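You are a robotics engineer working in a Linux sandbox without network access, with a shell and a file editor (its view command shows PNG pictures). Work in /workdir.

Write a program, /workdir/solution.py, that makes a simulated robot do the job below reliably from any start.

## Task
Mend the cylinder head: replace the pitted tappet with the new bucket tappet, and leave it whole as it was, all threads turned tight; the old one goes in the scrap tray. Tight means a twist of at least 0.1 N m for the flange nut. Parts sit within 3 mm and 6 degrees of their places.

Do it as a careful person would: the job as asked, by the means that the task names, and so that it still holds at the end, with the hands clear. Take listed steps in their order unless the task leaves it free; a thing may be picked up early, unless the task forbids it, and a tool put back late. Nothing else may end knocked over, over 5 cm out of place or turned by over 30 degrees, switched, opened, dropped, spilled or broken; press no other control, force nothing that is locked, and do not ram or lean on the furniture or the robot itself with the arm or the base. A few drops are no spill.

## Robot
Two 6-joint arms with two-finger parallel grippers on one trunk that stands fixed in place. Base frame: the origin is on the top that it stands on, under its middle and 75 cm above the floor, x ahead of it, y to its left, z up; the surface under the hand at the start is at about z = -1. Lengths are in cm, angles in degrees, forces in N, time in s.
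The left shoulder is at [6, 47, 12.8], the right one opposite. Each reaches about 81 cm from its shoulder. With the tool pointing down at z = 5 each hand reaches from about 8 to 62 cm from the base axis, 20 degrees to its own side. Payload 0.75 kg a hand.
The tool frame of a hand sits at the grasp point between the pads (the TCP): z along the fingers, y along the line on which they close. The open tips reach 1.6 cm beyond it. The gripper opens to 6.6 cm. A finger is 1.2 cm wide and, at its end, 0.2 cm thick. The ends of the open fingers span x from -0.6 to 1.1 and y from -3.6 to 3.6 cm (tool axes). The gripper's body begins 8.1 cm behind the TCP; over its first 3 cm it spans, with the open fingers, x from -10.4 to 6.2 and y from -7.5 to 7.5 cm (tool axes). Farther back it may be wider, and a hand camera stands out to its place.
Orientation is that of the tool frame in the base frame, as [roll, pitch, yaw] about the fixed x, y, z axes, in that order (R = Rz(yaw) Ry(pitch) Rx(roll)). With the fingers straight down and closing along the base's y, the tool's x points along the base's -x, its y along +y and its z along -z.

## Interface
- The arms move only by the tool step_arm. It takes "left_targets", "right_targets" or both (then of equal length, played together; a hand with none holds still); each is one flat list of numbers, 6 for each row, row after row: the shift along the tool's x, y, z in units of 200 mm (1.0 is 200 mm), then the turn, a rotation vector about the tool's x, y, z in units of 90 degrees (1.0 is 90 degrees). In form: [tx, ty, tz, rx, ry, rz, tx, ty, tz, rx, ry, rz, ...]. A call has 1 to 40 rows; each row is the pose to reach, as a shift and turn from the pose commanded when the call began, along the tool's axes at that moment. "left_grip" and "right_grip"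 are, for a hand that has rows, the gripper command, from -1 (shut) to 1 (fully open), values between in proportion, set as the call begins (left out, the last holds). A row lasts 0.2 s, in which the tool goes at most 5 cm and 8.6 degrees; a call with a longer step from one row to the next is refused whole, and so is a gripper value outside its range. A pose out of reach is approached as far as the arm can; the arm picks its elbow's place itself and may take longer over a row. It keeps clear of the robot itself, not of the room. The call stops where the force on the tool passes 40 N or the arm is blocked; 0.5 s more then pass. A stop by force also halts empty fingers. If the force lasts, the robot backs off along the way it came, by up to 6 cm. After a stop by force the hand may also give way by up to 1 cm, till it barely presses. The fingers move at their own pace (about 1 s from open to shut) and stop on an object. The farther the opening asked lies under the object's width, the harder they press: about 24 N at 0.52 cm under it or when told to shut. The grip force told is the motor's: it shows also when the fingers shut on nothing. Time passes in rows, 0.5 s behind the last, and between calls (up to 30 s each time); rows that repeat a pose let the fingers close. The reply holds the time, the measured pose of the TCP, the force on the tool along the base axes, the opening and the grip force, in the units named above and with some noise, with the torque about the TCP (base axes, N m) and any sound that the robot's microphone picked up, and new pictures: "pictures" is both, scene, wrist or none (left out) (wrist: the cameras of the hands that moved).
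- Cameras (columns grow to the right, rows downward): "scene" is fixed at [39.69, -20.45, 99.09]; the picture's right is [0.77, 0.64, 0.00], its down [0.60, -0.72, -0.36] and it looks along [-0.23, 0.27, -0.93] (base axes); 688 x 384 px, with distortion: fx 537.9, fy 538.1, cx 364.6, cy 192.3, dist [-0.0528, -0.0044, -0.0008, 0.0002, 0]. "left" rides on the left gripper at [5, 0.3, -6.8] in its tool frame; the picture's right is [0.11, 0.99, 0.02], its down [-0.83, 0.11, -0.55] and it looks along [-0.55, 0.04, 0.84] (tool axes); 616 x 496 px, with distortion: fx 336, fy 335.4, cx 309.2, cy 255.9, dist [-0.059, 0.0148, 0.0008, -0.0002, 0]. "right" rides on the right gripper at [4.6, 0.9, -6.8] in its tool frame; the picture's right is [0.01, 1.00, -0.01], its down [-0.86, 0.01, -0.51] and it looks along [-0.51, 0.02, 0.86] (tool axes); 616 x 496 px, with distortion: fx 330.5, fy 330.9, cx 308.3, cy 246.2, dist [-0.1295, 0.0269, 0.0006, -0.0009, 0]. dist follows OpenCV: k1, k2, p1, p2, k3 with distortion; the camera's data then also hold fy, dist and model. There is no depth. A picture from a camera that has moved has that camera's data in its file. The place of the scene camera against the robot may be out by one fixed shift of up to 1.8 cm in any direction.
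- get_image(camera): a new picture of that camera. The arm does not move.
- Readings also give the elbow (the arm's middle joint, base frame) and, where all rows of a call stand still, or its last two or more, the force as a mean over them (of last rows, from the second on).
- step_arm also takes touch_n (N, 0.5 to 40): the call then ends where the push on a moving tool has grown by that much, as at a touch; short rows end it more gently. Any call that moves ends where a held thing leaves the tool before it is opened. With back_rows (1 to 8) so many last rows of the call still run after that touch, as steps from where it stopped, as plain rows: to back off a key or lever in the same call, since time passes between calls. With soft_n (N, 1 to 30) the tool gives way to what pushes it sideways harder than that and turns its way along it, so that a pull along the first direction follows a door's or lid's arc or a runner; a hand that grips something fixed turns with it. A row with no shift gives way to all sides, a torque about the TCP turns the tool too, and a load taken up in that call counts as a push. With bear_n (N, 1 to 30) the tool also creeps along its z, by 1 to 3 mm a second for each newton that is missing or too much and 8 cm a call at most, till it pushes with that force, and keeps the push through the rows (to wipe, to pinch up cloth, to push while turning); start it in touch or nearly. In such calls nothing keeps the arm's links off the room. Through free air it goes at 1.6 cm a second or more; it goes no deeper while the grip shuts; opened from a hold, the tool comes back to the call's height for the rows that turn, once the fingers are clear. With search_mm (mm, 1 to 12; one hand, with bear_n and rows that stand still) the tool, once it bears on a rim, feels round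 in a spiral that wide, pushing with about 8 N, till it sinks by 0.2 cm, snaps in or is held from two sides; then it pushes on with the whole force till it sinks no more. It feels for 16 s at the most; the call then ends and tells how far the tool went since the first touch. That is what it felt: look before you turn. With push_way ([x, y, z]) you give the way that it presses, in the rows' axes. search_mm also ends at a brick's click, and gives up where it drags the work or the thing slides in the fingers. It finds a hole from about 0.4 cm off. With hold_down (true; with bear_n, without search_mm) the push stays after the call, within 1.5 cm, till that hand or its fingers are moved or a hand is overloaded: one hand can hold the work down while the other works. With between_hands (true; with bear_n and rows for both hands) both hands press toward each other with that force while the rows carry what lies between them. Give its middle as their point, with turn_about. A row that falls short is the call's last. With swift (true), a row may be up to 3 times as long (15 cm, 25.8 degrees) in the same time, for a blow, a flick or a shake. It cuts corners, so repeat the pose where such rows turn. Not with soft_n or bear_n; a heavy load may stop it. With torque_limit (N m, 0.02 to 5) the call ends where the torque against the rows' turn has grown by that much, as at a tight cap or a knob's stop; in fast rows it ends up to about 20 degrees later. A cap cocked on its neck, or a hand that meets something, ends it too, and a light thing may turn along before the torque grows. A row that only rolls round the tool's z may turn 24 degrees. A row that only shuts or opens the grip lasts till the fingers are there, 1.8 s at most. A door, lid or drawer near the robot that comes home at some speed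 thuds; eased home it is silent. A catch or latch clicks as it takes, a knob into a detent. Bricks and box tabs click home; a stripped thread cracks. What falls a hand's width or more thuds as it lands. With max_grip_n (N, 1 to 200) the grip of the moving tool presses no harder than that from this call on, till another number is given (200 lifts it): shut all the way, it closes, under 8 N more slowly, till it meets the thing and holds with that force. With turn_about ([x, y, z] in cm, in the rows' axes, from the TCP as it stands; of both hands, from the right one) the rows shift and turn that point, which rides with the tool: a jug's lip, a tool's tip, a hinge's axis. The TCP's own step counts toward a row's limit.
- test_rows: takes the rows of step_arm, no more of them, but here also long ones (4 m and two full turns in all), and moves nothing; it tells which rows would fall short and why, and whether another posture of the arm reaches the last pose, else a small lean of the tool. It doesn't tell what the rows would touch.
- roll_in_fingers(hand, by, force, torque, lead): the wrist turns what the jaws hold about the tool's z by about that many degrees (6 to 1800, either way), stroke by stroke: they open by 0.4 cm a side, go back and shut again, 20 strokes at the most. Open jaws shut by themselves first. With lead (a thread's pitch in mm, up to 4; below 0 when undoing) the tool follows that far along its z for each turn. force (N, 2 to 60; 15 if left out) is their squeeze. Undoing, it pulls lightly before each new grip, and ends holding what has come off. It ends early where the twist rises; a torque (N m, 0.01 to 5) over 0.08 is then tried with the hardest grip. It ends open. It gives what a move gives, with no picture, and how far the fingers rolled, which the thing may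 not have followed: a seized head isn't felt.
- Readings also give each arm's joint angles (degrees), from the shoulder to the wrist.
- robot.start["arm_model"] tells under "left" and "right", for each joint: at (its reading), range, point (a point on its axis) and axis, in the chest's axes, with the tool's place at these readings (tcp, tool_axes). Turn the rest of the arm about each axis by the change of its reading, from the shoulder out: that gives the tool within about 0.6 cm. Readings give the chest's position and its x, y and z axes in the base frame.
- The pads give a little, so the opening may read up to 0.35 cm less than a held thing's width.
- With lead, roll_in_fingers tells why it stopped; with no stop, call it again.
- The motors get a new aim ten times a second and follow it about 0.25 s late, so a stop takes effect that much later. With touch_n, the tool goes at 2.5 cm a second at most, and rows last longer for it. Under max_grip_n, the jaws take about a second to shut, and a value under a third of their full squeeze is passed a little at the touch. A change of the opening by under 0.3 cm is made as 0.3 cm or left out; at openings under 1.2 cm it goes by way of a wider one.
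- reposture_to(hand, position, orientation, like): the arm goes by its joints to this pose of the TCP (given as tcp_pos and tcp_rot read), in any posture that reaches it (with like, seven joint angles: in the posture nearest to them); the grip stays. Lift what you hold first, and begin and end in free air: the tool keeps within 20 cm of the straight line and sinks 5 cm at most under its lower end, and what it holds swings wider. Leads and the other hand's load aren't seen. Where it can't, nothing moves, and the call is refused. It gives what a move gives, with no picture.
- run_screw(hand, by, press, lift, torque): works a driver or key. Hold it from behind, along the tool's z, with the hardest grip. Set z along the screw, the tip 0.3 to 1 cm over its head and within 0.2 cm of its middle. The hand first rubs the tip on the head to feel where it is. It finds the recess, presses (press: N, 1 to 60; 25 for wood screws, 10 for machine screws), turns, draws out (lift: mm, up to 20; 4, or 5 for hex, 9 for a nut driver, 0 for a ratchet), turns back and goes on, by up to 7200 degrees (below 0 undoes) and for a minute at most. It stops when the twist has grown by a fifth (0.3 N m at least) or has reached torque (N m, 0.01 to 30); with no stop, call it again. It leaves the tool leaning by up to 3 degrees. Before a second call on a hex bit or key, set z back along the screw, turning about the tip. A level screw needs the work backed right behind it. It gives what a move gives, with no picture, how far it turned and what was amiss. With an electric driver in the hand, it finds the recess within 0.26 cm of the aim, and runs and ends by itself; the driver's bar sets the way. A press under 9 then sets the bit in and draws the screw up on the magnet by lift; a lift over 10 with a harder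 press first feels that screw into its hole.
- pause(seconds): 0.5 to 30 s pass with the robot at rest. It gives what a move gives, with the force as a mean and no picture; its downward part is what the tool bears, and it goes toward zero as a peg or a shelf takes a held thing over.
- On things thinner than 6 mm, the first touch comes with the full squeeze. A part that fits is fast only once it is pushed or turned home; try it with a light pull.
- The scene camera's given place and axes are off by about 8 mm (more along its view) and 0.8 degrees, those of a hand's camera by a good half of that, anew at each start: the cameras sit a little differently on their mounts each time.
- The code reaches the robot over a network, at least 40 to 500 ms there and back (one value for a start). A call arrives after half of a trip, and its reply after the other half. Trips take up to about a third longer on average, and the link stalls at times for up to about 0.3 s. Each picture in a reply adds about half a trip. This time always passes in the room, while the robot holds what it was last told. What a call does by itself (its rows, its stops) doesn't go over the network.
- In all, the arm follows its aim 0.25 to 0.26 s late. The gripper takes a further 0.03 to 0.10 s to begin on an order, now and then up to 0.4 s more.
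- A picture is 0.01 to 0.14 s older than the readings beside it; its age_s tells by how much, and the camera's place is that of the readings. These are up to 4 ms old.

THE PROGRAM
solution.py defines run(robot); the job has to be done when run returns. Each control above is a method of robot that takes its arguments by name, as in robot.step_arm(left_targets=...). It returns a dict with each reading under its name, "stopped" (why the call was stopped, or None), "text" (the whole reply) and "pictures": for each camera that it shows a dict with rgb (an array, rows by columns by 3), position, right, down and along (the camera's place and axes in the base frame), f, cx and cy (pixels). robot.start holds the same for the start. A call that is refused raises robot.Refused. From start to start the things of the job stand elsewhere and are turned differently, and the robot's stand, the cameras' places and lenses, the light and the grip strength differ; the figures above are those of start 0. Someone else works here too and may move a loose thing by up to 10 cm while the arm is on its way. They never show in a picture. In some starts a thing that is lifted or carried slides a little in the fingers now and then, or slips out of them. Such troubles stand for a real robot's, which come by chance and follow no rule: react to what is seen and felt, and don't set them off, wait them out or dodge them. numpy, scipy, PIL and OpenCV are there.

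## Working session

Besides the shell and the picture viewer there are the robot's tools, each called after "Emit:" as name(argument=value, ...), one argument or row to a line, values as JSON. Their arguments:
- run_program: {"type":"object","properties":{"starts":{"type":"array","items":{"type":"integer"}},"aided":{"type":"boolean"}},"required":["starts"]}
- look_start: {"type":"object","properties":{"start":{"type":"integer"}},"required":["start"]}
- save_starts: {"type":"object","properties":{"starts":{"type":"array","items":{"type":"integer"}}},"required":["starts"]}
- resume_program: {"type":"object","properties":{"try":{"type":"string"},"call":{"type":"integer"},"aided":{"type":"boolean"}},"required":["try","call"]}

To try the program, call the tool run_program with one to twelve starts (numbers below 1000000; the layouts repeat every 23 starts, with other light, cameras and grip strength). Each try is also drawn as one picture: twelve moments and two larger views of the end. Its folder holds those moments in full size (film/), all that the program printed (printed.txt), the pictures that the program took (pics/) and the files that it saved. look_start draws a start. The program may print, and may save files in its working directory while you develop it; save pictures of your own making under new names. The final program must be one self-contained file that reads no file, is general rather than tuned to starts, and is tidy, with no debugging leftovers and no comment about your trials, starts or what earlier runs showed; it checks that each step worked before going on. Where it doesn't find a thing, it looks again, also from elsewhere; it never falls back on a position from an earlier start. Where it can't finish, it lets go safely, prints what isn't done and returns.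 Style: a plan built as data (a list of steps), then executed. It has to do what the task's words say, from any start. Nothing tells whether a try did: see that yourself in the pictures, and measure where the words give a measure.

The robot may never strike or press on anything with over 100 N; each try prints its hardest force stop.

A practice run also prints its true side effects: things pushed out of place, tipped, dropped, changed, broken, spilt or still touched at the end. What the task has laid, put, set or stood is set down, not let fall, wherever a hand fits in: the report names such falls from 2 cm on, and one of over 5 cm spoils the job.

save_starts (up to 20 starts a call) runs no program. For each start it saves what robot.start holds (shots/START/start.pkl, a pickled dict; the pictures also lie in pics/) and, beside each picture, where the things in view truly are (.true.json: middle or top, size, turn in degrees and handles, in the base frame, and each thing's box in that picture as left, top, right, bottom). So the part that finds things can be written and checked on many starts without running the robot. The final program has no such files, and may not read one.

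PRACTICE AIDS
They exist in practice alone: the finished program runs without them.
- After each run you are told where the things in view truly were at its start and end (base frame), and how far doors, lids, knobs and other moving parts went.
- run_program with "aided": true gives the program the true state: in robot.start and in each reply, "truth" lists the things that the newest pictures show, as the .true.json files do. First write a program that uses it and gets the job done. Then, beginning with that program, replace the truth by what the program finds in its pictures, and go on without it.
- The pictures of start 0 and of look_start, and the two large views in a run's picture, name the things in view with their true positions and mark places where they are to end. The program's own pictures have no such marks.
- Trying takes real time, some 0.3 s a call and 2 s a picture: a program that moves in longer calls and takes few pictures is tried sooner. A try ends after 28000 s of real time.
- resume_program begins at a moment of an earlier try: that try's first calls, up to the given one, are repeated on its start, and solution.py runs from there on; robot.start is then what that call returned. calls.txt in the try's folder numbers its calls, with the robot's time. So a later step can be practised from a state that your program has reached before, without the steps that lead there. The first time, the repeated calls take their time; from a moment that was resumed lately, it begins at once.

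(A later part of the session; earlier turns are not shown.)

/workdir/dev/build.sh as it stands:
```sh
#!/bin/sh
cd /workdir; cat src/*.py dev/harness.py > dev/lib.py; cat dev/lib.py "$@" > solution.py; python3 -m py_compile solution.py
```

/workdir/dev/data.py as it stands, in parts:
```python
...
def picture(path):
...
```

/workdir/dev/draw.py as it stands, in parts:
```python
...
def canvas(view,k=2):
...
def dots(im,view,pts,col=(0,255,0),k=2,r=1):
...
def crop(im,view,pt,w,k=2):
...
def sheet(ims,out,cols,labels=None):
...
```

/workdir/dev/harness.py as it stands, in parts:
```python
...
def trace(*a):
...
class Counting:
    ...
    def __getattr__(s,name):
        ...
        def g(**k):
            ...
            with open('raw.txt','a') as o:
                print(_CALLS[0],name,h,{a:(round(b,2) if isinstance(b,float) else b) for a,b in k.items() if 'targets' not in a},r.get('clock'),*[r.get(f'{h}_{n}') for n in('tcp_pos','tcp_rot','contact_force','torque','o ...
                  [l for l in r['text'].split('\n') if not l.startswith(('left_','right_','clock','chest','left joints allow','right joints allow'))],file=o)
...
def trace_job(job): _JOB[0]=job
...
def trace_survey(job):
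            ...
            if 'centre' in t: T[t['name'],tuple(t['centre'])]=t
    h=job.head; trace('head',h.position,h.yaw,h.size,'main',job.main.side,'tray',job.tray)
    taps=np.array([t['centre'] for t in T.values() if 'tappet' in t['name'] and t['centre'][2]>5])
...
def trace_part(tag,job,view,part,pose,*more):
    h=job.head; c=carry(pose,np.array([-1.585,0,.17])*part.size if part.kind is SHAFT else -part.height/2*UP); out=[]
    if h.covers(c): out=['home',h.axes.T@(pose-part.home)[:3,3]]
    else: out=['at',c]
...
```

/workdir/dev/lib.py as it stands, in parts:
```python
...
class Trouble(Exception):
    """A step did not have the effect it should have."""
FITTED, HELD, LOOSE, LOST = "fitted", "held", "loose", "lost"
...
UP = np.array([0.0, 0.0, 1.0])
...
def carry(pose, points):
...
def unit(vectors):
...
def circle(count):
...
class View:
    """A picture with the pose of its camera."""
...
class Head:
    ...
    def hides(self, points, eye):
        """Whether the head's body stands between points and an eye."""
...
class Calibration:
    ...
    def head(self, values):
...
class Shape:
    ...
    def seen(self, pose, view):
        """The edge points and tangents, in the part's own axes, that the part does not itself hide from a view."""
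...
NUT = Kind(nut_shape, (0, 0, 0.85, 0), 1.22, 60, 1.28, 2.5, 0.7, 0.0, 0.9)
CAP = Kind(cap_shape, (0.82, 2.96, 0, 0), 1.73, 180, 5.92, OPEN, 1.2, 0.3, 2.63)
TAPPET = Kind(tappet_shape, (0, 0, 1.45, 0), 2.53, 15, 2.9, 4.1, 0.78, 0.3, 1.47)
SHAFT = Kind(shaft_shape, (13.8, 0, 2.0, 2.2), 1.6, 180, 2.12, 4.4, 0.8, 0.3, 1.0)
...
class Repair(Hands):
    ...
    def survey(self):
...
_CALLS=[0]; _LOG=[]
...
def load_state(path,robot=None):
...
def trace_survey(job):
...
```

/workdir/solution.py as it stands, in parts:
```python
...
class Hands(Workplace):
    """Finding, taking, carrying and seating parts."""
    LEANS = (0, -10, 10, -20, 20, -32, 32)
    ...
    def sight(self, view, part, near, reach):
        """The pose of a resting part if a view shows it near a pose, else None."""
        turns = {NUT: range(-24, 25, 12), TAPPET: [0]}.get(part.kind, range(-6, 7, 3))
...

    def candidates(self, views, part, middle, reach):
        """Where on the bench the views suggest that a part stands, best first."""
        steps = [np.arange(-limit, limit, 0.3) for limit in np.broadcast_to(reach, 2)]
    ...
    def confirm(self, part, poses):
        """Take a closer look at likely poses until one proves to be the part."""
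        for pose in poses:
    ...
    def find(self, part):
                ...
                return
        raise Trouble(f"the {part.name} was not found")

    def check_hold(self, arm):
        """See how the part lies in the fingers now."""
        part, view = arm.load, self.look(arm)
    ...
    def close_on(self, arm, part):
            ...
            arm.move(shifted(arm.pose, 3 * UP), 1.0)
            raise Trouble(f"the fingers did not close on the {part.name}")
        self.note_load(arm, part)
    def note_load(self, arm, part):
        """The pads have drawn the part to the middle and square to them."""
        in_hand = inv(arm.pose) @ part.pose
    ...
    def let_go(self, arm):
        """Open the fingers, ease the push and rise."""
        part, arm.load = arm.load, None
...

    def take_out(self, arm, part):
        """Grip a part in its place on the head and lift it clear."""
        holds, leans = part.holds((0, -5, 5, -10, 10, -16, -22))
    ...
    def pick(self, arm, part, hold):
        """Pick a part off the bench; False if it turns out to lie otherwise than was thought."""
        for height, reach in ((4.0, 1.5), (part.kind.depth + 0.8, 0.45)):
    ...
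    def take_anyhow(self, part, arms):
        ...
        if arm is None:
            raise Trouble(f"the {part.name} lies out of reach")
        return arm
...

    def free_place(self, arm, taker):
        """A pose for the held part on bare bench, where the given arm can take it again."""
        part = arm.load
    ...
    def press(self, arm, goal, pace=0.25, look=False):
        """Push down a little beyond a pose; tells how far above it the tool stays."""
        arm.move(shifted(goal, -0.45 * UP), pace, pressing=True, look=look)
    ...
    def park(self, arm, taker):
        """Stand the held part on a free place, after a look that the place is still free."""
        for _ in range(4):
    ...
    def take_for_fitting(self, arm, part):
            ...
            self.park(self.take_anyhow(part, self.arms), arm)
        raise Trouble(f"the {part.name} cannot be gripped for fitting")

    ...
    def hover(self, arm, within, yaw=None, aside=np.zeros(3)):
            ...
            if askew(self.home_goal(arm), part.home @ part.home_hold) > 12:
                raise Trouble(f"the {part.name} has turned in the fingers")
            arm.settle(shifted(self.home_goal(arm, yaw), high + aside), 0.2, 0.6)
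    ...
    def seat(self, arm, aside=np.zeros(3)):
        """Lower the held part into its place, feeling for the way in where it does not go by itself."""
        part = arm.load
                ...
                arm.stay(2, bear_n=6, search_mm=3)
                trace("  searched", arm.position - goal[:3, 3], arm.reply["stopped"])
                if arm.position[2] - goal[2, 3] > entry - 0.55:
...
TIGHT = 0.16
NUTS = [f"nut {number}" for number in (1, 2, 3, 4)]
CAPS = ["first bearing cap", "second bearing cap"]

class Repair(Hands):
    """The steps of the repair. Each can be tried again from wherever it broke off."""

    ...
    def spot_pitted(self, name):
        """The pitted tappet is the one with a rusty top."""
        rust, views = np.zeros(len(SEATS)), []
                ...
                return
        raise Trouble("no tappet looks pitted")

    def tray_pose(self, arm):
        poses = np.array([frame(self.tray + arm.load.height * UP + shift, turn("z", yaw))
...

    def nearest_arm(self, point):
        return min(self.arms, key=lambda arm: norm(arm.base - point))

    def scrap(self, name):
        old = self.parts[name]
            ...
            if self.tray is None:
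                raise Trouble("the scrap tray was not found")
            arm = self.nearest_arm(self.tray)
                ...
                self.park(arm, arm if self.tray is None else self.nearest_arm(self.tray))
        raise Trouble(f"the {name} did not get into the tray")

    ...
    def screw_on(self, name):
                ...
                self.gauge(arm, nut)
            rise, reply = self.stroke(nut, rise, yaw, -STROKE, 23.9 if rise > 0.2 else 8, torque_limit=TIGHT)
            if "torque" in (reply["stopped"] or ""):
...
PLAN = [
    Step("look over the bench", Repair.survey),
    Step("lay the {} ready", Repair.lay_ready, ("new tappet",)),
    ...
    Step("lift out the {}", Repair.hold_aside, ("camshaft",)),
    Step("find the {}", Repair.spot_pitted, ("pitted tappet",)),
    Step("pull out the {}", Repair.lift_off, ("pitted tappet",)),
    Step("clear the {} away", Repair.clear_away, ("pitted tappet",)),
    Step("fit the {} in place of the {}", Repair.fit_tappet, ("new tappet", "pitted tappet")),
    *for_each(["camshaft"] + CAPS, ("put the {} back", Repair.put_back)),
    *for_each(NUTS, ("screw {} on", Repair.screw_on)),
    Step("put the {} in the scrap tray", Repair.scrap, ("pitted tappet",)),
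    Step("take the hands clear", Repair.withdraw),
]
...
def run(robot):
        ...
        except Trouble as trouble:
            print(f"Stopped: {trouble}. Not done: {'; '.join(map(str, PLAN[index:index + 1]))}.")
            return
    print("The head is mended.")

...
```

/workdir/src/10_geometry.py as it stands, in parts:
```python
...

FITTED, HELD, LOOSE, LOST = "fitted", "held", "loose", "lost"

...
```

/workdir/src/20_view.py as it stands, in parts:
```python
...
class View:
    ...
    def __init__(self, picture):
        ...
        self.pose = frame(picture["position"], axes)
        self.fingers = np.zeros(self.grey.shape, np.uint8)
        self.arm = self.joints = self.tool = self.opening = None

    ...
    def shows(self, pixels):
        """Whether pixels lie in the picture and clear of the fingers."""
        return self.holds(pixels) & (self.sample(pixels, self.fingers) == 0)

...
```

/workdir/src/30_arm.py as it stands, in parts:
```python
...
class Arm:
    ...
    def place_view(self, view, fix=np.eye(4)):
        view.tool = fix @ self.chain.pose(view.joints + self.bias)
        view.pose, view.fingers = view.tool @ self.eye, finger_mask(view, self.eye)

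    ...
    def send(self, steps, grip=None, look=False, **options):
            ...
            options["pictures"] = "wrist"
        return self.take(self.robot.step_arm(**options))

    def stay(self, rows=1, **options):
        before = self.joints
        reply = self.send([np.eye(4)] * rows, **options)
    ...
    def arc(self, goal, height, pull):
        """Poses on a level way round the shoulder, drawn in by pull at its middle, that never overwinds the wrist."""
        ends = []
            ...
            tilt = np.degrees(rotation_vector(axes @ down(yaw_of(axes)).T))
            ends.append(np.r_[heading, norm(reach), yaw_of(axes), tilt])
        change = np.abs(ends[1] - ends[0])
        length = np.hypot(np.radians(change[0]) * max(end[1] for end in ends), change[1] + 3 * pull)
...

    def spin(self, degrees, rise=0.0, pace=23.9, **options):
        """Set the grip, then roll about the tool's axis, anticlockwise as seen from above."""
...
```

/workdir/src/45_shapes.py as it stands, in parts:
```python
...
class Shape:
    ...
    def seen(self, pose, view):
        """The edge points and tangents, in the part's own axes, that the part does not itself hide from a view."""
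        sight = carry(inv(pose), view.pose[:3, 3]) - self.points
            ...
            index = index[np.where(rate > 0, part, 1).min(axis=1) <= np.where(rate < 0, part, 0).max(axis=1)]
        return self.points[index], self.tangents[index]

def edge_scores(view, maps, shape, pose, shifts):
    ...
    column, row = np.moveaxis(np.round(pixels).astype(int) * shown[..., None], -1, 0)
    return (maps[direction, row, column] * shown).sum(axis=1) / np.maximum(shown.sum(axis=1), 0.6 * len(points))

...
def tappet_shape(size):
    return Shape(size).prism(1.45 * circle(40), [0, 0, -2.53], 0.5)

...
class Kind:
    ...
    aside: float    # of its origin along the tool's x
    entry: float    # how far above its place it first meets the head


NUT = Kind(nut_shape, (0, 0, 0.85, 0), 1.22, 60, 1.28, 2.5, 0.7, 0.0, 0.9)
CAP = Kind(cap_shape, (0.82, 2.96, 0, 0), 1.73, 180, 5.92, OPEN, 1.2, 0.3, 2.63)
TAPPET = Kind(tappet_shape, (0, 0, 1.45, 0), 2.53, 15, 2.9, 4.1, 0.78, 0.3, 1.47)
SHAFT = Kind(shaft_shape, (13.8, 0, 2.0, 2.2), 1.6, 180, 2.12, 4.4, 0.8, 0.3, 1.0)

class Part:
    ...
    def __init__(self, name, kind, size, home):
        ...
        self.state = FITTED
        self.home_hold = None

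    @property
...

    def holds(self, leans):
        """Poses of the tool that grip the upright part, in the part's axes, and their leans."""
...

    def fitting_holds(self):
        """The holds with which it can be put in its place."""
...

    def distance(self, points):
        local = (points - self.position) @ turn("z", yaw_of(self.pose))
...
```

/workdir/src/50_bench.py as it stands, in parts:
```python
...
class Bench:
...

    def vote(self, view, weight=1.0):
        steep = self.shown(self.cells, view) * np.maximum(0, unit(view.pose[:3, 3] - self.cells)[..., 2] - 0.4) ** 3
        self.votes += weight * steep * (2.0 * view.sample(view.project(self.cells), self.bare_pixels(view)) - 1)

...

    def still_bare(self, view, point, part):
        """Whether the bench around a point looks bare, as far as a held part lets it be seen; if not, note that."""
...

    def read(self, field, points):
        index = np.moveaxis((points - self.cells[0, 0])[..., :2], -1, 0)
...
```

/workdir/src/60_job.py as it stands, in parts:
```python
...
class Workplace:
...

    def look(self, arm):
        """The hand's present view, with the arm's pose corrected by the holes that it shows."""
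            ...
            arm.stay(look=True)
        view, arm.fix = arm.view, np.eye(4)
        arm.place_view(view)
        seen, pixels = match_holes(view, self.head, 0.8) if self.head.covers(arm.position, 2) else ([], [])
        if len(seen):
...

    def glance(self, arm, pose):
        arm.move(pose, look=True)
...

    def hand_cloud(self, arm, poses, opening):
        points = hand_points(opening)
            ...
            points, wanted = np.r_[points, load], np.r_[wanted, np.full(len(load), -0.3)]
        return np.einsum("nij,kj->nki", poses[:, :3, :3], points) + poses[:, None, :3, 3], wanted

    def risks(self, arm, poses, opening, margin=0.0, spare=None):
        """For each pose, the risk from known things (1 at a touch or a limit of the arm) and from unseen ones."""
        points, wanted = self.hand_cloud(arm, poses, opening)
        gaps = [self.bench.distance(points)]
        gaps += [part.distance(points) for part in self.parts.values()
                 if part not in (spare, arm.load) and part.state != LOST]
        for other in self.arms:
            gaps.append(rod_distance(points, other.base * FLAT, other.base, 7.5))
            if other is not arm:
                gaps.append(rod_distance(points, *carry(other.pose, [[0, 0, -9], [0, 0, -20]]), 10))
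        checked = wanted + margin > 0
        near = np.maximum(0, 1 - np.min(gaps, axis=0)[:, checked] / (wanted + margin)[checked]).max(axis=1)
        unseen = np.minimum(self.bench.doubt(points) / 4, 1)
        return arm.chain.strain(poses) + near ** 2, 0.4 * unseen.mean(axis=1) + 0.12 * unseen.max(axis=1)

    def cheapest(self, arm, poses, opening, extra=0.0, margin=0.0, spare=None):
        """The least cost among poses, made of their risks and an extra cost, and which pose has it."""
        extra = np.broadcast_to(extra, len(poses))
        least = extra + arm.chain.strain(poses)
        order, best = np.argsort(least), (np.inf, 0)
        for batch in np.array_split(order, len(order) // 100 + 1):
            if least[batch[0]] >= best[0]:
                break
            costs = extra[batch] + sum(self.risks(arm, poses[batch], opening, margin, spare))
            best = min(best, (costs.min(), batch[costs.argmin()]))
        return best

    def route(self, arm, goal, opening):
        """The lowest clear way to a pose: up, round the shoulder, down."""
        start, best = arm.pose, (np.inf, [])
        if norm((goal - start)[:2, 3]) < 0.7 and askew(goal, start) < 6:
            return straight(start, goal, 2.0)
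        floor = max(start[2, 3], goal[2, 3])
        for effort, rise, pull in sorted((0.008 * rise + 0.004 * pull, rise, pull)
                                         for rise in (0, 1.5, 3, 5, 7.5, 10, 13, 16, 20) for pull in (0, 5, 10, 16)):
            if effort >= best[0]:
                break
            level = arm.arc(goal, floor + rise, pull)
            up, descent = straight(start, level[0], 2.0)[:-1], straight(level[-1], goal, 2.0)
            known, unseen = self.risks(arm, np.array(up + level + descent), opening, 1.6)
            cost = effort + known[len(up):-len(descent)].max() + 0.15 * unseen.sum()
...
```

```bash
cd /workdir && for s in 0 1; do grep "STEP unscrew\|lift test\|gauge" runs/020_start$s/trace.txt | awk -F'[][]' '$2<260' | sed 's/  */ /g' | cut -c1-110; grep -c stroke runs/020_start$s/trace.txt; done; awk '/STEP unscrew/{if(n)print n; n=0} /stroke/{n++} /STEP lift off the first/{print n; exit}' runs/020_start0/trace.txt; awk '/STEP unscrew/{if(n)print n; n=0} /stroke/{n++} /STEP lift off the first/{print n; exit}' runs/020_start1/trace.txt; grep "true size" runs/020_start?/trace.txt; awk '$1==310||$1==296' runs/020_start1/raw.txt | cut -c1-200;  awk '$1==716' runs/020_start0/raw.txt | cut -c1-200; grep "hold new\|sight new" runs/020_start0/trace.txt | sed 's/  */ /g' | cut -c1-110
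```

```text
[51] STEP unscrew nut 1
[53] gauge nut 1 home [-0. -0.01 0.19] tilt 0.4 ERR [0.04 0.03 0.02] 0 ttilt 0 score 0.84
[83] lift test 0.06
[87] lift test 0.75
[93] STEP unscrew nut 2
[94] gauge nut 2 home [-0. -0. 0.04] tilt 0.1 ERR [-0.04 -0.03 0.07] 0 ttilt 0 score 0.75
[128] lift test 0.38
[133] lift test 0.63
[139] STEP unscrew nut 3
[140] gauge nut 3 home [ 0. 0. -0.01] tilt 0.4 ERR [-0.04 -0.01 0.02] -1 ttilt 0 score 0.76
[180] lift test 0.05
[186] lift test 0.35
[193] lift test 0.24
[197] lift test 0.73
[203] STEP unscrew nut 4
[204] gauge nut 4 home [-0.01 0.01 -0.05] tilt 0.2 ERR [-0.04 -0.01 0.06] 0 ttilt 0 score 0.75
[244] lift test 0.04
[248] lift test 0.6
147
[27] STEP unscrew nut 1
[28] gauge nut 1 home [ 0. -0.03 0.02] tilt 0.1 ERR [-0.01 -0.06 0.08] 0 ttilt 0 score 0.73
[66] lift test 0.01
[70] lift test 0.31
[74] lift test 0.81
[80] STEP unscrew nut 2
[81] gauge nut 2 home [ 0. -0.01 0.17] tilt 0.1 ERR [-0.04 -0.01 0.12] 0 ttilt 0 score 0.75
[112] lift test 0.15
[117] lift test 0.64
[123] STEP unscrew nut 3
[124] gauge nut 3 home [ 0.01 -0.02 -0.08] tilt 0.1 ERR [0.02 0.04 0.17] 0 ttilt 0 score 0.74
[165] lift test 0.04
[169] lift test 0.16
[175] lift test 0.48
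[182] lift test 0.72
[188] STEP unscrew nut 4
[189] gauge nut 4 home [-0. -0.01 -0.07] tilt 0.1 ERR [0.04 0. 0.16] 0 ttilt 0 score 0.73
[235] lift test 0.17
[239] lift test 0.42
[244] lift test 0.01
[249] lift test 0.69
76
14
17
20
18
19
15
21
21
runs/020_start0/trace.txt:[27] true shaft yaw [93.0] true size 0.98
runs/020_start1/trace.txt:[26] true shaft yaw [-97.0] true size 1.0
296 step_arm right {'right_grip': -1.0, 'pictures': 'wrist'} 806.5 [14.43, -16.5, 11.1] [179.5, 0.2, 128.3] [-1.5, 0.0, 4.2] [-0.04, -0.02, -0.05] 2.77 28.7 None ['stops so far: 1, the hardest at 40 N
310 step_arm right {'right_grip': -1.0, 'pictures': 'wrist'} 859.5 [16.95, -24.92, 3.12] [-179.8, -0.1, -105.5] [0.6, -0.1, 7.8] [-0.3, 0.21, -0.04] 2.77 28.3 None ['stops so far: 1, the hardest at 40
716 step_arm left {'left_grip': -1.0, 'pictures': 'wrist'} 1861.1 [26.03, -2.3, 2.69] [175.2, -3.3, -107.2] [3.7, -7.0, 6.9] [0.31, 0.22, -0.05] 2.73 24.7 None ['stops so far: 11, the hardest at 51 N'
[29] sight new tappet at [30.11 6.23 0.24] tilt 0.0 ERR [ 0.11 -0.09 0.06] ttilt 0 score 0.71 moved [ 0.01 -0.
[30] sight new tappet at [30.28 6.25 0.23] tilt 0.0 ERR [ 0.2 -0.17 0.02] ttilt 0 score 0.66 moved [ 0.17 0.01
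[31] sight new tappet at [30.28 6.3 0.24] tilt 0.0 ERR [ 0.23 -0.19 0.02] ttilt 0 score 0.66 moved [0. 0.05 0.
[36] hold new tappet at [29.97 6.23 -0.18] tilt 2.0 ERR [-0.1 -0.15 0.43] ttilt 0 score 0.62 slid [-0.35 0. 0.
[38] hold new tappet at [25.75 -1.29 7.31] tilt 18.9 ERR [-0.55 -0.07 0.75] ttilt 1 score 0.57 slid [-0.14 -0.
[46] hold new tappet at [26.02 -0.84 7.57] tilt 6.0 ERR [-0.9 -0.02 0.43] ttilt 17 score 0.61 slid [ 0.04 0.02
[51] sight new tappet at [25.98 -2.03 -0.15] tilt 0.0 ERR [-0.47 0.09 0.23] ttilt 0 score 0.27 moved [-0.08 -0
[306] sight new tappet at [26.3 -2.59 0.23] tilt 0.0 ERR [-0.04 0.03 0.02] ttilt 0 score 0.9 moved [ 0.24 -0.1
[308] sight new tappet at [26.32 -2.61 0.12] tilt 0.0 ERR [ 0.08 -0.04 0.12] ttilt 0 score 0.69 moved [ 0.02 -
[309] sight new tappet at [26.31 -2.59 0.11] tilt 0.0 ERR [ 0.06 -0.04 0.13] ttilt 0 score 0.71 moved [-0.01 0
[315] hold new tappet at [26.34 -2.5 0.03] tilt 2.1 ERR [0.06 0.03 0.22] ttilt 0 score 0.68 slid [-0.03 -0.07 
[317] hold new tappet home [-0.23 -0.11 8.37] tilt 2.9 ERR [-0.04 -0.01 0.08] ttilt 3 score 0.75 slid [ 0.06 0
[319] hold new tappet home [-0.2 -0.01 1.97] tilt 2.0 ERR [-0.04 0.01 0.18] ttilt 1 score 0.7 slid [-0.04 0.04
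[326] hold new tappet home [-0.47 0. -0.11] tilt 29.2 ERR [-0.12 -0.04 0.01] ttilt 0 score 0.76 slid [ 0.55 0.
```

```bash
cd /workdir && cat dev/draw.py dev/data.py; ls runs/020_start0/pics | head -5; ls runs/020_start0/pics | wc -l; du -sh runs; df -h . | tail -1
```

```text
import sys; sys.path.insert(0,'/workdir/dev')
from lib import *
import lib
def canvas(view,k=2):
    return cv2.resize(np.clip(view.colour,0,255).astype(np.uint8)[...,::-1],None,fx=k,fy=k,interpolation=cv2.INTER_CUBIC)
def dots(im,view,pts,col=(0,255,0),k=2,r=1):
    for p in view.project(np.reshape(pts,(-1,3))):
        if view.holds(p): cv2.circle(im,tuple(np.round(((p+.5)*k-.5)*16).astype(int)),int(r*16),col,-1,cv2.LINE_AA,4)
def crop(im,view,pt,w,k=2):
    c=np.round((view.project(pt)+.5)*k).astype(int); pad=cv2.copyMakeBorder(im,w,w,w,w,cv2.BORDER_CONSTANT)
    c=np.clip(c,0,np.array(im.shape[1::-1]))
    return pad[c[1]:c[1]+2*w,c[0]:c[0]+2*w]
def sheet(ims,out,cols,labels=None):
    h=max(i.shape[0] for i in ims);w=max(i.shape[1] for i in ims);rows=-(-len(ims)//cols)
    S=np.zeros((rows*h,cols*w,3),np.uint8)
    for n,i in enumerate(ims):
        if i.ndim==2: i=cv2.cvtColor(i,cv2.COLOR_GRAY2BGR)
        y,x=n//cols*h,n%cols*w; S[y:y+i.shape[0],x:x+i.shape[1]]=i
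        if labels: 
            cv2.putText(S,str(labels[n]),(x+3,y+13),0,.42,(0,0,0),3); cv2.putText(S,str(labels[n]),(x+3,y+13),0,.42,(0,255,255),1)
    cv2.imwrite(out,S)
from draw import *
import glob, json
def fixup(job):
    for v in job.views:
        if v.arm: v.fingers=finger_mask(v,v.arm.eye)
    return job
def load(k):
    d=glob.glob(f'/workdir/runs/01[78]_start{k}')[0]
    job=fixup(load_state(d+'/state.pkl')); T={}
    for n,name,kw,r in pickle.load(open(d+'/log.pkl','rb')):
        for t in r.get('truth') or []:
            T[(t['name'],tuple(t.get('centre') or t.get('top')))]=t
    return job,list(T.values())
def picture(path):
    j=json.load(open(path[:-4]+'.json')); j['rgb']=cv2.imread(path)[...,::-1]; return j
def old_views():
    d='/workdir/runs/015_start0'; job=fixup(load_state(d+'/state_275.pkl'))
    L=[l for l in pickle.load(open(d+'/log.pkl','rb')) if l[2].get('pictures')]
    out={}
    for l,f in zip(L,sorted(glob.glob(d+'/pics/*.png'))):
        side='left' if 'left' in f else 'right'; arm=job.arms[side=='left']
        arm.take(dict(l[3],pictures={side:picture(f)})); v=job.look(arm); v.truth=l[3]['truth']; out[int(f.split('/')[-1][:3])]=v
    return job,out
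000_left.json
000_left.png
000_right.json
000_right.png
000_scene.json
462
1.3G	runs
/dev/vda        252G  3.2G   79G   4% /
```

```bash
cd /workdir && cat >> dev/data.py <<'E'
class Rec: pass
def run_views(d,calls=None):
    """job after survey, {call: view} with .truth,.load,.in_hand,.parts ; job.T maps truth to belief frame"""
    d='/workdir/runs/'+d; job=load_state(d+'/survey.pkl'); L=pickle.load(open(d+'/log.pkl','rb'))
    lib._LOG[:]=L[:lib._CALLS[0]]; t,s=lib.trace,lib.save_state; lib.trace=lib.save_state=lambda *a:None; lib.trace_survey(job); lib.trace,lib.save_state=t,s
    job.T=lib._TRUE.get('T'); files=[f for f in sorted(glob.glob(d+'/pics/*.png'),key=lambda f:int(f.split('/')[-1].split('_')[0])) if not f.split('/')[-1].startswith('000')]
    F={l[0]:(f,l[3]) for l,f in zip([l for l in L if l[2].get('pictures')],files)}; out={}
    for c,side,pose,tool,op,eye,load,ih,parts in pickle.load(open(d+'/views.pkl','rb')):
        if calls is not None and not (calls(c,load,parts) if callable(calls) else c in calls): continue
        if c not in F: continue
        v=View(picture(F[c][0])); v.arm=job.arms[side=='left']; v.pose,v.tool,v.opening=pose,tool,op; v.fingers=finger_mask(v,eye)
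        v.truth,v.load,v.in_hand,v.parts,v.reply=F[c][1].get('truth'),load,ih,parts,F[c][1]; out[c]=v
    return job,out
def pic_of(d,call):
    d='/workdir/runs/'+d; files=[f for f in sorted(glob.glob(d+'/pics/*.png'),key=lambda f:int(f.split('/')[-1].split('_')[0])) if not f.split('/')[-1].startswith('000')]
    C=[int(l.split()[0]) for l in open(d+'/raw.txt') if "'pictures'" in l]
    k=max(i for i,c in enumerate(C) if c<=call); return files[k],C[k]
E
cat > dev/show.py <<'E'
# show.py run calls... : pictures with believed held part drawn
from data import *
d=sys.argv[1]; calls=[int(c) for c in sys.argv[2:]]; ims=[]; lab=[]
try: job,V=run_views(d,[pic_of(d,c)[1] for c in calls])
except Exception as e: print(e); V={}
for c in calls:
    f,c=pic_of(d,c)
    if c in V:
        v=V[c]; im=canvas(v,1)
        for n,(p,s) in v.parts.items():
            if s in(HELD,LOOSE):
                kind={'nut':NUT,'fir':CAP,'sec':CAP,'cam':SHAFT}.get(n[:3],TAPPET); sh=kind.form(job.head.size)
                dots(im,v,carry(p,sh.seen(p,v)[0]),(0,255,0) if s==HELD else (255,0,255),1,0.8)
    else: im=cv2.imread(f)
    ims.append(cv2.resize(im,None,fx=.75,fy=.75,interpolation=cv2.INTER_AREA) if len(calls)>4 else im); lab.append(c)
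sheet(ims,'/workdir/view/a.png',2 if len(calls)<=4 else 3,lab)
E
cd dev && python3 show.py 020_start0 36 38 46 51
```

```text
(no output)
```

View /workdir/view/a.png

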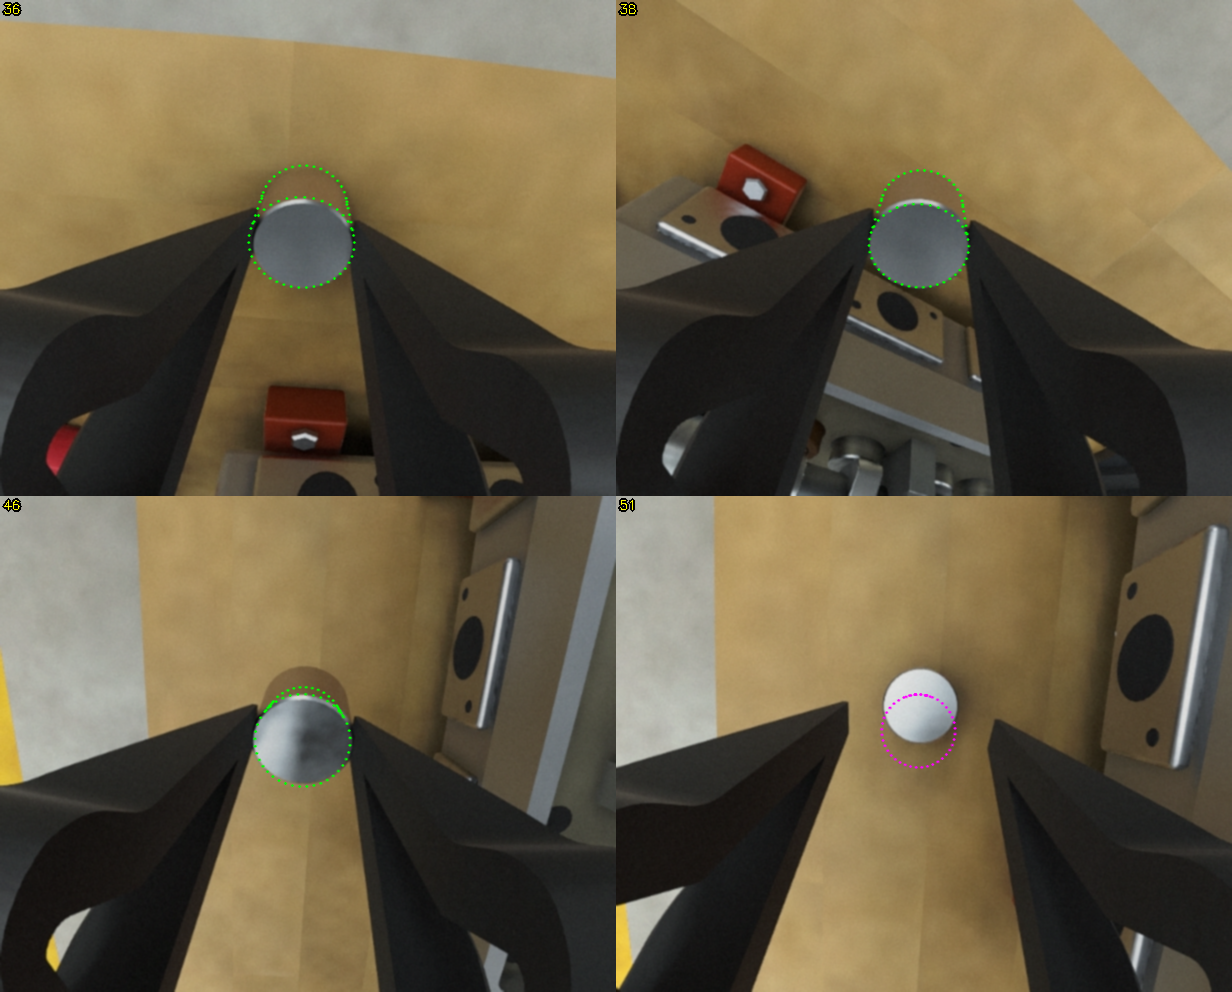

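```bash
cd /workdir/dev && cat > t1.py <<'E'
from data import *
ims=[];lab=[]
for d,cs in(('020_start0',[36,46,309,315,319,326,716,724]),('020_start1',[296,301,307,310,312,313,321])):
    job,V=run_views(d,cs)
    for c,v in V.items():
        n=v.load or 'new tappet'; p=v.parts[n][0]
        ims.append(crop(canvas(v,2),v,p[:3,3]-.6*p[:3,2],140,2)); lab.append(f'{d[-1]} {c}')
sheet(ims,'../view/a.png',5,lab)
E
python3 t1.py
```

```text
(no output)
```

View /workdir/view/a.png

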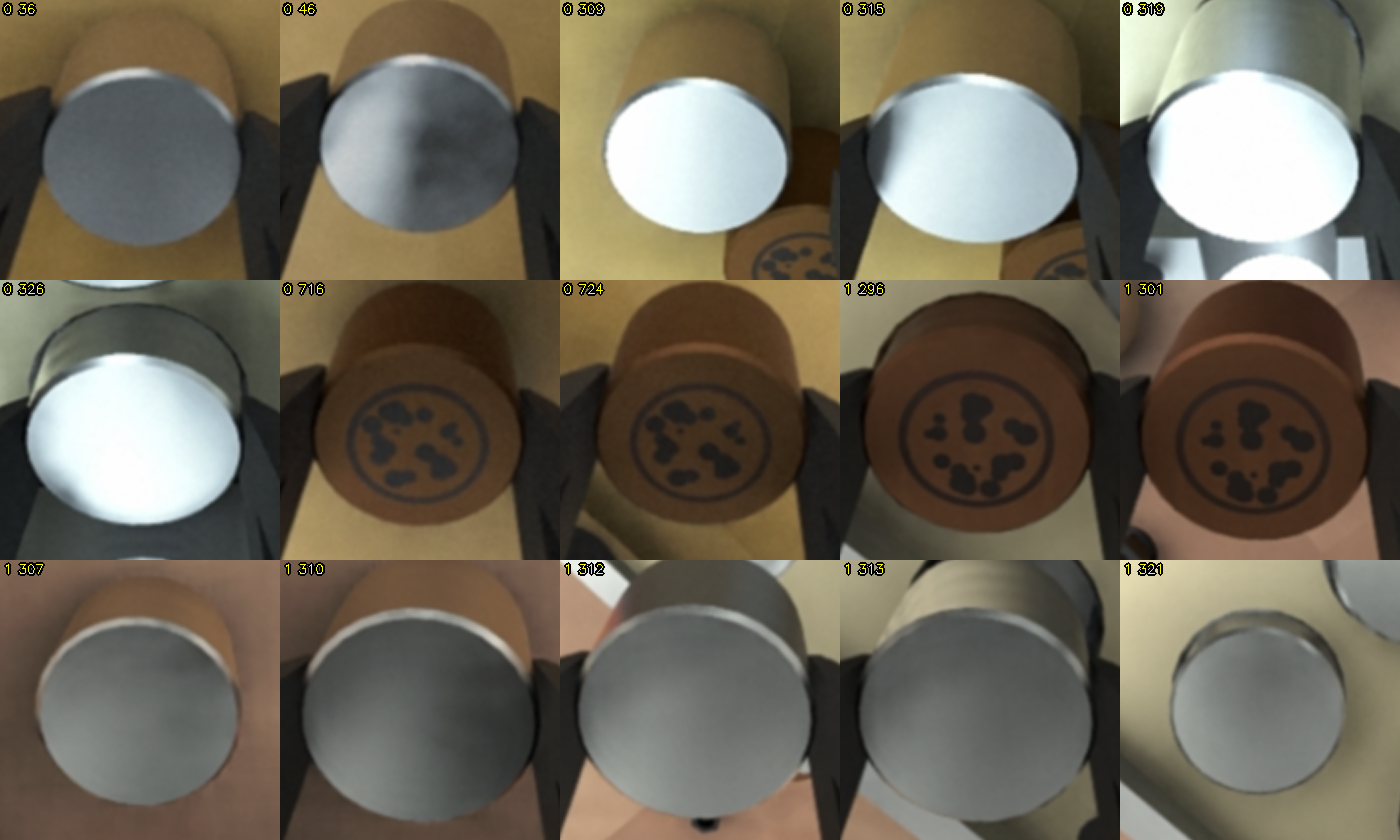

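```bash
cd /workdir && cp -r src src_v1 && python3 - <<'E'
import re
def sub(f,a,b,n=1):
    s=open('src/'+f).read(); assert s.count(a)>=1,(f,a); open('src/'+f,'w').write(s.replace(a,b) if n==0 else s.replace(a,b,n))
sub('20_view.py',"self.fingers = np.zeros(self.grey.shape, np.uint8)\n        self.arm = self.joints = self.tool = self.opening = None",
 "self.covered = np.zeros(self.grey.shape, np.uint8)\n        self.arm = self.joints = self.tool = self.opening = self.head = None")
sub('20_view.py','''"""Whether pixels lie in the picture and clear of the fingers."""
        return self.holds(pixels) & (self.sample(pixels, self.fingers) == 0)''','''"""Whether pixels lie in the picture and clear of the hand."""
        return self.holds(pixels) & (self.sample(pixels, self.covered) == 0)''')
sub('30_arm.py',"view.pose, view.fingers =","view.pose, view.covered =")
sub('30_arm.py',"        return self.take(self.robot.step_arm(**options))",'''        try:
            return self.take(self.robot.step_arm(**options))
        except self.robot.Refused as refusal:
            raise Trouble(f"a move of the {self.side} arm was refused ({refusal})") from refusal''')
sub('45_shapes.py','''"""The edge points and tangents, in the part's own axes, that the part does not itself hide from a view."""''','''"""The edge points and tangents, in the part's axes, that neither the part nor the head hides from a view."""''')
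sub('45_shapes.py','''        return self.points[index], self.tangents[index]''','''        if view.head:
            index = index[~view.head.hides(carry(pose, self.points[index]), view.pose[:3, 3])]
        return self.points[index], self.tangents[index]''')
sub('45_shapes.py',"np.maximum(shown.sum(axis=1), 0.6 * len(points))","np.maximum(shown.sum(axis=1), 10 + 0.5 * len(points))")
sub('45_shapes.py',"return Shape(size).prism(1.45 * circle(40), [0, 0, -2.53], 0.5)","return Shape(size).prism(1.44 * circle(32) - 0.08 * UP, [0, 0, -2.37], 0.5).ring(1.37 * circle(32))")
sub('45_shapes.py',"        self.home_hold = None\n","")
s=open('src/45_shapes.py').read()
a=s.index("    def fitting_holds"); b=s.index("    def distance(self, points)")
s=s[:a]+'''    def footprint(self):
        """The centres, in the part's axes, and the radius of discs that cover it."""
        length, width, rounding, _ = self.size * np.array(self.kind.block)
        centres = np.linspace(-1, 1, int(max(length, width)) + 1)[:, None] * [length, width, 0] * [length > width, width > length, 0]
        return centres, rounding + min(length, width)

'''+s[b:]
open('src/45_shapes.py','w').write(s)
s=open('src/50_bench.py').read()
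a=s.index("    def still_bare"); b=s.index("    def read(self")
s=s[:a]+'''    def revise(self, view):
        """Strike off the cells on which a new view shows something."""
        steep = self.shown(self.cells, view) & (unit(view.pose[:3, 3] - self.cells)[..., 2] > 0.7)
        taken = steep & (view.sample(view.project(self.cells), self.bare_pixels(view)) == 0)
        self.votes[ndimage.binary_opening(taken, np.ones((2, 2)))] = -1

'''+s[b:]
s=s.replace("def vote(self, view, weight=1.0):","def vote(self, view):").replace("self.votes += weight * steep","self.votes += steep")
open('src/50_bench.py','w').write(s)
E
sed -i 's/v\.fingers=/v.covered=/g' dev/data.py; sed -i "s/,'main',job.main.side//" dev/harness.py
python3 - <<'E'
import pickle,glob,numpy as np
for d in sorted(glob.glob('/workdir/runs/0*_start*')):
    try: L=pickle.load(open(d+'/log.pkl','rb'))
    except Exception: continue
    if not isinstance(L,list): continue
    last={}
    for l in L:
        for t in l[3].get('truth') or []:
            if 'centre' in t and (t['name'] in('red scrap tray','camshaft rest','cylinder head leaflet') or t['name']=='bucket tappet' and t['centre'][2]<4 and l[0]<30):
                c=np.array(t['centre'])
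                if t['name'] in last and np.linalg.norm(c-last[t['name']])>.5: print(d,l[0],t['name'],last[t['name']],c)
                last[t['name']]=c
E
```

```text
Traceback (most recent call last):
  File "<stdin>", line 8, in <module>
KeyError: 3
```

```bash
cd /workdir && python3 - <<'E'
import pickle,glob,numpy as np
for d in sorted(glob.glob('/workdir/runs/0[12]*_start*')):
    try:
        L=pickle.load(open(d+'/log.pkl','rb')); L[0][3].get('truth')
    except Exception: continue
    last={}
    for l in L:
        for t in l[3].get('truth') or []:
            if 'centre' in t and (t['name'] in('red scrap tray','camshaft rest','cylinder head leaflet') or t['name']=='bucket tappet' and t['centre'][2]<4 and l[0]<30):
                c=np.array(t['centre'])
                if t['name'] in last and np.linalg.norm(c-last[t['name']])>.5: print(d,l[0],t['name'],last[t['name']],c)
                last[t['name']]=c
E
ls runs | wc -l; ls runs/020_start1; cat runs/020_start1/printed.txt | tail -5
```

```text
42
calls.txt
film
film.png
log.pkl
pics
printed.txt
raw.txt
solution.py
survey.pkl
trace.txt
views.pkl
Stopped: the camshaft was not found. Not done: put the camshaft back.
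```

```bash
cd /workdir && python3 - <<'E'
def sub(f,a,b):
    s=open('src/'+f).read(); assert s.count(a)==1,(f,a,s.count(a)); open('src/'+f,'w').write(s.replace(a,b))
def cut(f,a,b,new):
    s=open('src/'+f).read(); i=s.index(a); j=s.index(b,i) if b else len(s); open('src/'+f,'w').write(s[:i]+new+s[j:])
open('dev/ed.py','w').write('''def sub(f,a,b):
    s=open('/workdir/src/'+f).read(); assert s.count(a)==1,(f,a,s.count(a)); open('/workdir/src/'+f,'w').write(s.replace(a,b))
def cut(f,a,b,new):
    s=open('/workdir/src/'+f).read(); i=s.index(a); j=s.index(b,i) if b else len(s); open('/workdir/src/'+f,'w').write(s[:i]+new+s[j:])
''')
sub('10_geometry.py','FITTED, HELD, LOOSE, LOST = "fitted", "held", "loose", "lost"','FITTED, UNSEATED, HELD, LOOSE, LOST = "fitted", "unseated", "held", "loose", "lost"')
sub('30_arm.py','"""Poses on a level way round the shoulder, drawn in by pull at its middle, that never overwinds the wrist."""','"""Poses on a way round the shoulder that keeps over a height and never overwinds the wrist."""')
sub('30_arm.py',"ends.append(np.r_[heading, norm(reach), yaw_of(axes), tilt])","ends.append(np.r_[heading, yaw_of(axes), norm(reach), max(pose[2, 3], height), tilt])")
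cut('30_arm.py',"        change = np.abs(ends[1] - ends[0])","    def spin",'''        change = ends[1] - ends[0]
        length = norm([np.radians(change[0]) * max(end[2] for end in ends), abs(change[2]) + 3 * pull, change[3]])
        poses = []
        for part in np.linspace(0, 1, int(max(length / 3, (abs(change[:2].sum()) + norm(change[4:])) / 6)) + 2):
            heading, yaw, radius, level, *tilt = ends[0] + part * change
            poses.append(frame(self.base * FLAT, turn("z", heading))
                         @ frame([radius - pull * np.sin(np.pi * part), 0, level], rotation(np.radians(tilt)) @ down(yaw)))
        return poses

''')
sub('60_job.py',"""        view, arm.fix = arm.view, np.eye(4)
""","""        view, arm.fix = arm.view, np.eye(4)
        view.head = self.head
""")
sub('60_job.py',"""    def glance(self""",'''    def look_past(self, arm):
        """The hand's present view without what it holds."""
        view = self.look(arm)
        if arm.load:
            pixels = view.project(carry(view.tool @ arm.in_hand, arm.load.shape.points))
            hull = cv2.convexHull(pixels[pixels[:, 0] > -999].astype(np.int32))
            view.covered = cv2.dilate(cv2.fillConvexPoly(view.covered, hull, 255), np.ones((15, 15)))
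        return view

    def glance(self''')
sub('60_job.py',"""    def look(self, arm):""",'''    def nearest_arm(self, point):
        return min(self.arms, key=lambda arm: norm(arm.base - point))

    def look(self, arm):''')
cut('60_job.py',"    def hand_cloud",None,'''    def risks(self, arm, poses, opening, margin=0.0, spare=None):
        """For each pose, the risk from known things (1 at a touch or a limit of the arm) and from unseen ones."""
        points = hand_points(opening)
        wanted = margin + 0.15 + 0.08 * (TIP - points[:, 2])
        if arm.load and margin:
            load = carry(arm.in_hand, arm.load.shape.points[::len(arm.load.shape.points) // 60])
            points, wanted = np.r_[points, load], np.r_[wanted, margin * (0.7 + 0.08 * norm(load, axis=1))]
        points = np.einsum("nij,kj->nki", poses[:, :3, :3], points) + poses[:, None, :3, 3]
        gaps = [self.bench.distance(points)]
        gaps += [part.distance(points) for part in self.parts.values()
                 if part is not spare and part.state not in (HELD, LOST)]
        gaps += [rod_distance(points, other.base * FLAT, other.base, 7.5) for other in self.arms]
        gaps += [rod_distance(points, *carry(self.home(other), [[0, 0, -9], [0, 0, -20]]), 10)
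                 for other in self.arms if other is not arm]
        near = np.maximum(0, 1 - np.min(gaps, axis=0) / wanted).max(axis=1)
        unseen = np.minimum(self.bench.doubt(points) / 4, 1)
        return arm.chain.strain(poses) + near ** 2, 0.4 * unseen.mean(axis=1) + 0.12 * unseen.max(axis=1)

    def costs(self, arm, poses, opening, margin=0.0, spare=None):
        """The risks of poses, with the strain of rising from them."""
        return sum(self.risks(arm, poses, opening, margin, spare)) + 0.4 * arm.chain.strain(frame(6 * UP) @ poses)

    def cheapest(self, arm, poses, opening, extra=0.0, margin=0.0, spare=None):
        """The least sum of a pose's cost and its extra, and which pose has it."""
        extra = np.broadcast_to(extra, len(poses))
        least = extra + arm.chain.strain(poses)
        order, best = np.argsort(least), (np.inf, 0)
        for batch in np.array_split(order, len(order) // 100 + 1)[:25]:
            if least[batch[0]] >= best[0]:
                break
            costs = extra[batch] + self.costs(arm, poses[batch], opening, margin, spare)
            best = min(best, (costs.min(), batch[costs.argmin()]))
        return best

    def route(self, arm, goal, opening):
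        """The lowest clear way to a pose: up, round the shoulder, down."""
        start, best = arm.pose, (np.inf, [])
        if norm((goal - start)[:2, 3]) < 0.7 and askew(goal, start) < 6:
            return straight(start, goal, 2.0)
        floor = min(start[2, 3], goal[2, 3])
        for effort, rise, pull in sorted((0.006 * rise + 0.004 * pull, rise, pull)
                                         for rise in (0, 1.5, *range(3, 28, 2)) for pull in (0, 5, 10, 16)):
            if effort >= best[0]:
                break
            level = arm.arc(goal, floor + rise, pull)
            up, descent = straight(start, level[0], 2.0)[:-1], straight(level[-1], goal, 2.0)
            known, unseen = self.risks(arm, np.array(up + level + descent), opening, 1.6)
            cost = effort + known[len(up):-len(descent)].max() + 0.15 * unseen.sum()
            best = min(best, (cost, up + level[:1] + level + level[-1:] + descent), key=lambda way: way[0])
        trace("  route", arm.side, goal[:3, 3], yaw_of(goal), "cost", best[0], "top", max(p[2, 3] for p in best[1]), len(best[1]))
        return best[1]

    def travel(self, arm, goal, grip=None, look=False):
        """Bring a hand to a pose in free air, after the other hand has made way."""
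        if self.busy not in (None, arm):
            self.travel(self.busy, self.home(self.busy))
        self.busy = arm
        if not self.head.covers(goal[:3, 3], 2):
            arm.fix = np.eye(4)
        for _ in range(4):
            reply = arm.follow(self.route(arm, goal, max(arm.opening, grip or 0)), grip=grip, look=look)
            if norm(goal[:3, 3] - arm.position) < 1.5:
                return
            trace("  SHORT", goal[:3, 3] - arm.position, reply["stopped"])
            if reply["stopped"]:
                arm.move(shifted(arm.pose, 2 * UP + unit((arm.base - arm.position) * FLAT)))
        raise Trouble(f"the {arm.side} hand does not get where it should")

    def look_at(self, arm, point, distance, unlike=()):
        """A view of a point from about that far, and from another side than the given views."""
        sight = arm.eye[:3, 3] + distance * arm.eye[:3, :3] @ unit(np.array([0, -0.48 if arm.load else -0.25, 1]))
        poses = np.array([frame(point - down(yaw, lean) @ sight, down(yaw, lean))
                          for yaw in range(0, 360, 20) for lean in (20, 10, 0, -12, -24)])
        eyes = (poses @ arm.eye)[:, :3, 3]
        extra = 0.3 * (1 - unit(eyes - point)[:, 2]) + 2.0 * self.head.hides(point, eyes)
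        extra += 0.0003 * between(poses[:, :3, 1], arm.pose[:3, 1])
        extra += sum(0.3 * (between(unit(eyes - point), unit(view.pose[:3, 3] - point)) < 25) for view in unlike)
        cost, index = self.cheapest(arm, poses, OPEN, extra, margin=1.0)
        if cost > 1.8:
            return None
        self.travel(arm, poses[index], grip=None if arm.load else OPEN, look=True)
        return self.look_past(arm)


''')
sub('45_shapes.py',"    entry: float    # how far above its place it first meets the head\n","    entry: float    # how far above its place it first meets the head\n    lean: int       # the most that the tool may lean when it fits the part\n")
sub('45_shapes.py',"2.5, 0.7, 0.0, 0.9)","2.5, 0.75, 0.0, 0.9, 0)")
sub('45_shapes.py',"0.3, 2.63)","0.3, 2.63, 16)")
sub('45_shapes.py',"2.9, 4.1, 0.78, 0.3, 1.47)","2.88, 4.1, 0.78, 0.3, 1.47, 24)")
sub('45_shapes.py',"0.3, 1.0)","0.3, 1.0, 5)")
cut('45_shapes.py',"    def holds(self, leans):","    def footprint",'''    def holds(self, most):
        """Poses of the tool, in the part's axes, that grip it leaning by so much at the most, and their leans."""
        leans = [lean for lean in (0, -5, 5, -10, 10, -16, 16, -24, 24, -33, 33) if abs(lean) <= most]
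        holds = [(down(yaw, lean), TIP - self.kind.depth + 0.004 * abs(lean), lean)
                 for lean in leans for yaw in range(0, 360, self.kind.period)]
        return (np.array([frame(-axes @ [self.kind.aside, 0, along], axes) for axes, along, _ in holds]),
                np.array([lean for _, _, lean in holds]))

''')
E
cat > src/70_hands.py <<'E'
# ---------------------------------------------------------------------------------------------------- handling

class Hands(Workplace):
    """Finding, taking, carrying and seating parts."""
    CLEAR_MATCH = 0.5
    STEEPEST_LEAN = 33

    def sight(self, view, part, near, reach):
        """The pose of a resting part if a view shows it near a pose, else None."""
        turns = {NUT: range(-24, 25, 12), TAPPET: [0]}.get(part.kind, range(-6, 7, 3))
        steps = np.arange(-reach, reach + 0.01, 0.15)
        pose = best_match(view, part.shape, [frame(near[:3, 3], turn("z", yaw) @ near[:3, :3]) for yaw in turns],
                          grid(steps, steps, [0]).reshape(-1, 3))
        rocking = [5, 0.5] if part.kind is SHAFT else [0.01, 0.01]
        pose, score = fit_shape(view, part.shape, pose, [1, 1, 0.05, *rocking, 10], turn("z", yaw_of(pose)))
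        trace_part("  sight", self, view, part, pose, "score", score, "moved", pose[:3, 3] - near[:3, 3])
        return pose if score > self.CLEAR_MATCH else None

    def check_seated(self, view, part):
        """See whether a part is in its place, rests just over it or is not there."""
        steps = np.arange(-0.3, 0.31, 0.15)
        shifts = grid(steps, steps, np.arange(0, part.kind.entry, 0.15)).reshape(-1, 3)
        turns = range(0, 60, 10) if part.kind is NUT else [0]
        pose = best_match(view, part.shape, [part.home @ frame(axes=turn("z", yaw)) for yaw in turns], shifts,
                          0.15 * norm(shifts * [1, 1, 0.2], axis=1))
        pose, score = fit_shape(view, part.shape, pose, [0.05, 0.05, 0.3, 2, 1, 2], self.head.axes)
        trace_part("  seated", self, view, part, pose, "score", score)
        if score < self.CLEAR_MATCH - 0.05:
            part.state = LOST
        elif part.kind is NUT or norm((pose - part.home)[:3, 3]) < 0.3 and askew(pose, part.home) < 6:
            part.pose, part.state = part.home, FITTED
        else:
            part.pose, part.state = pose, UNSEATED

    def candidates(self, views, part, middle, reach):
        """Where on the bench the views suggest that a part stands, best first."""
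        steps = [np.arange(-limit, limit, 0.3) for limit in np.broadcast_to(reach, 2)]
        spots = grid(steps[0] + middle[0], steps[1] + middle[1], [self.head.bench])[:, :, 0]
        turns = {NUT: range(0, 60, 20), TAPPET: [0]}.get(part.kind, range(-90, 90, 6))
        poses = [frame(part.height * UP, turn("z", yaw_of(part.pose) + yaw)) for yaw in turns]
        found = search(views, part.shape, poses, spots, self.bench.shown, 0.6 * (len(views) > 1))
        taken, poses = [other.position for other in self.parts.values() if other.state == LOOSE and other is not part], []
        for score, pose in found:
            if self.bench.openness(pose[None, :3, 3])[0] > 0.15 and all(norm(pose[:3, 3] - spot) > 1.5 for spot in taken):
                taken.append(pose[:3, 3])
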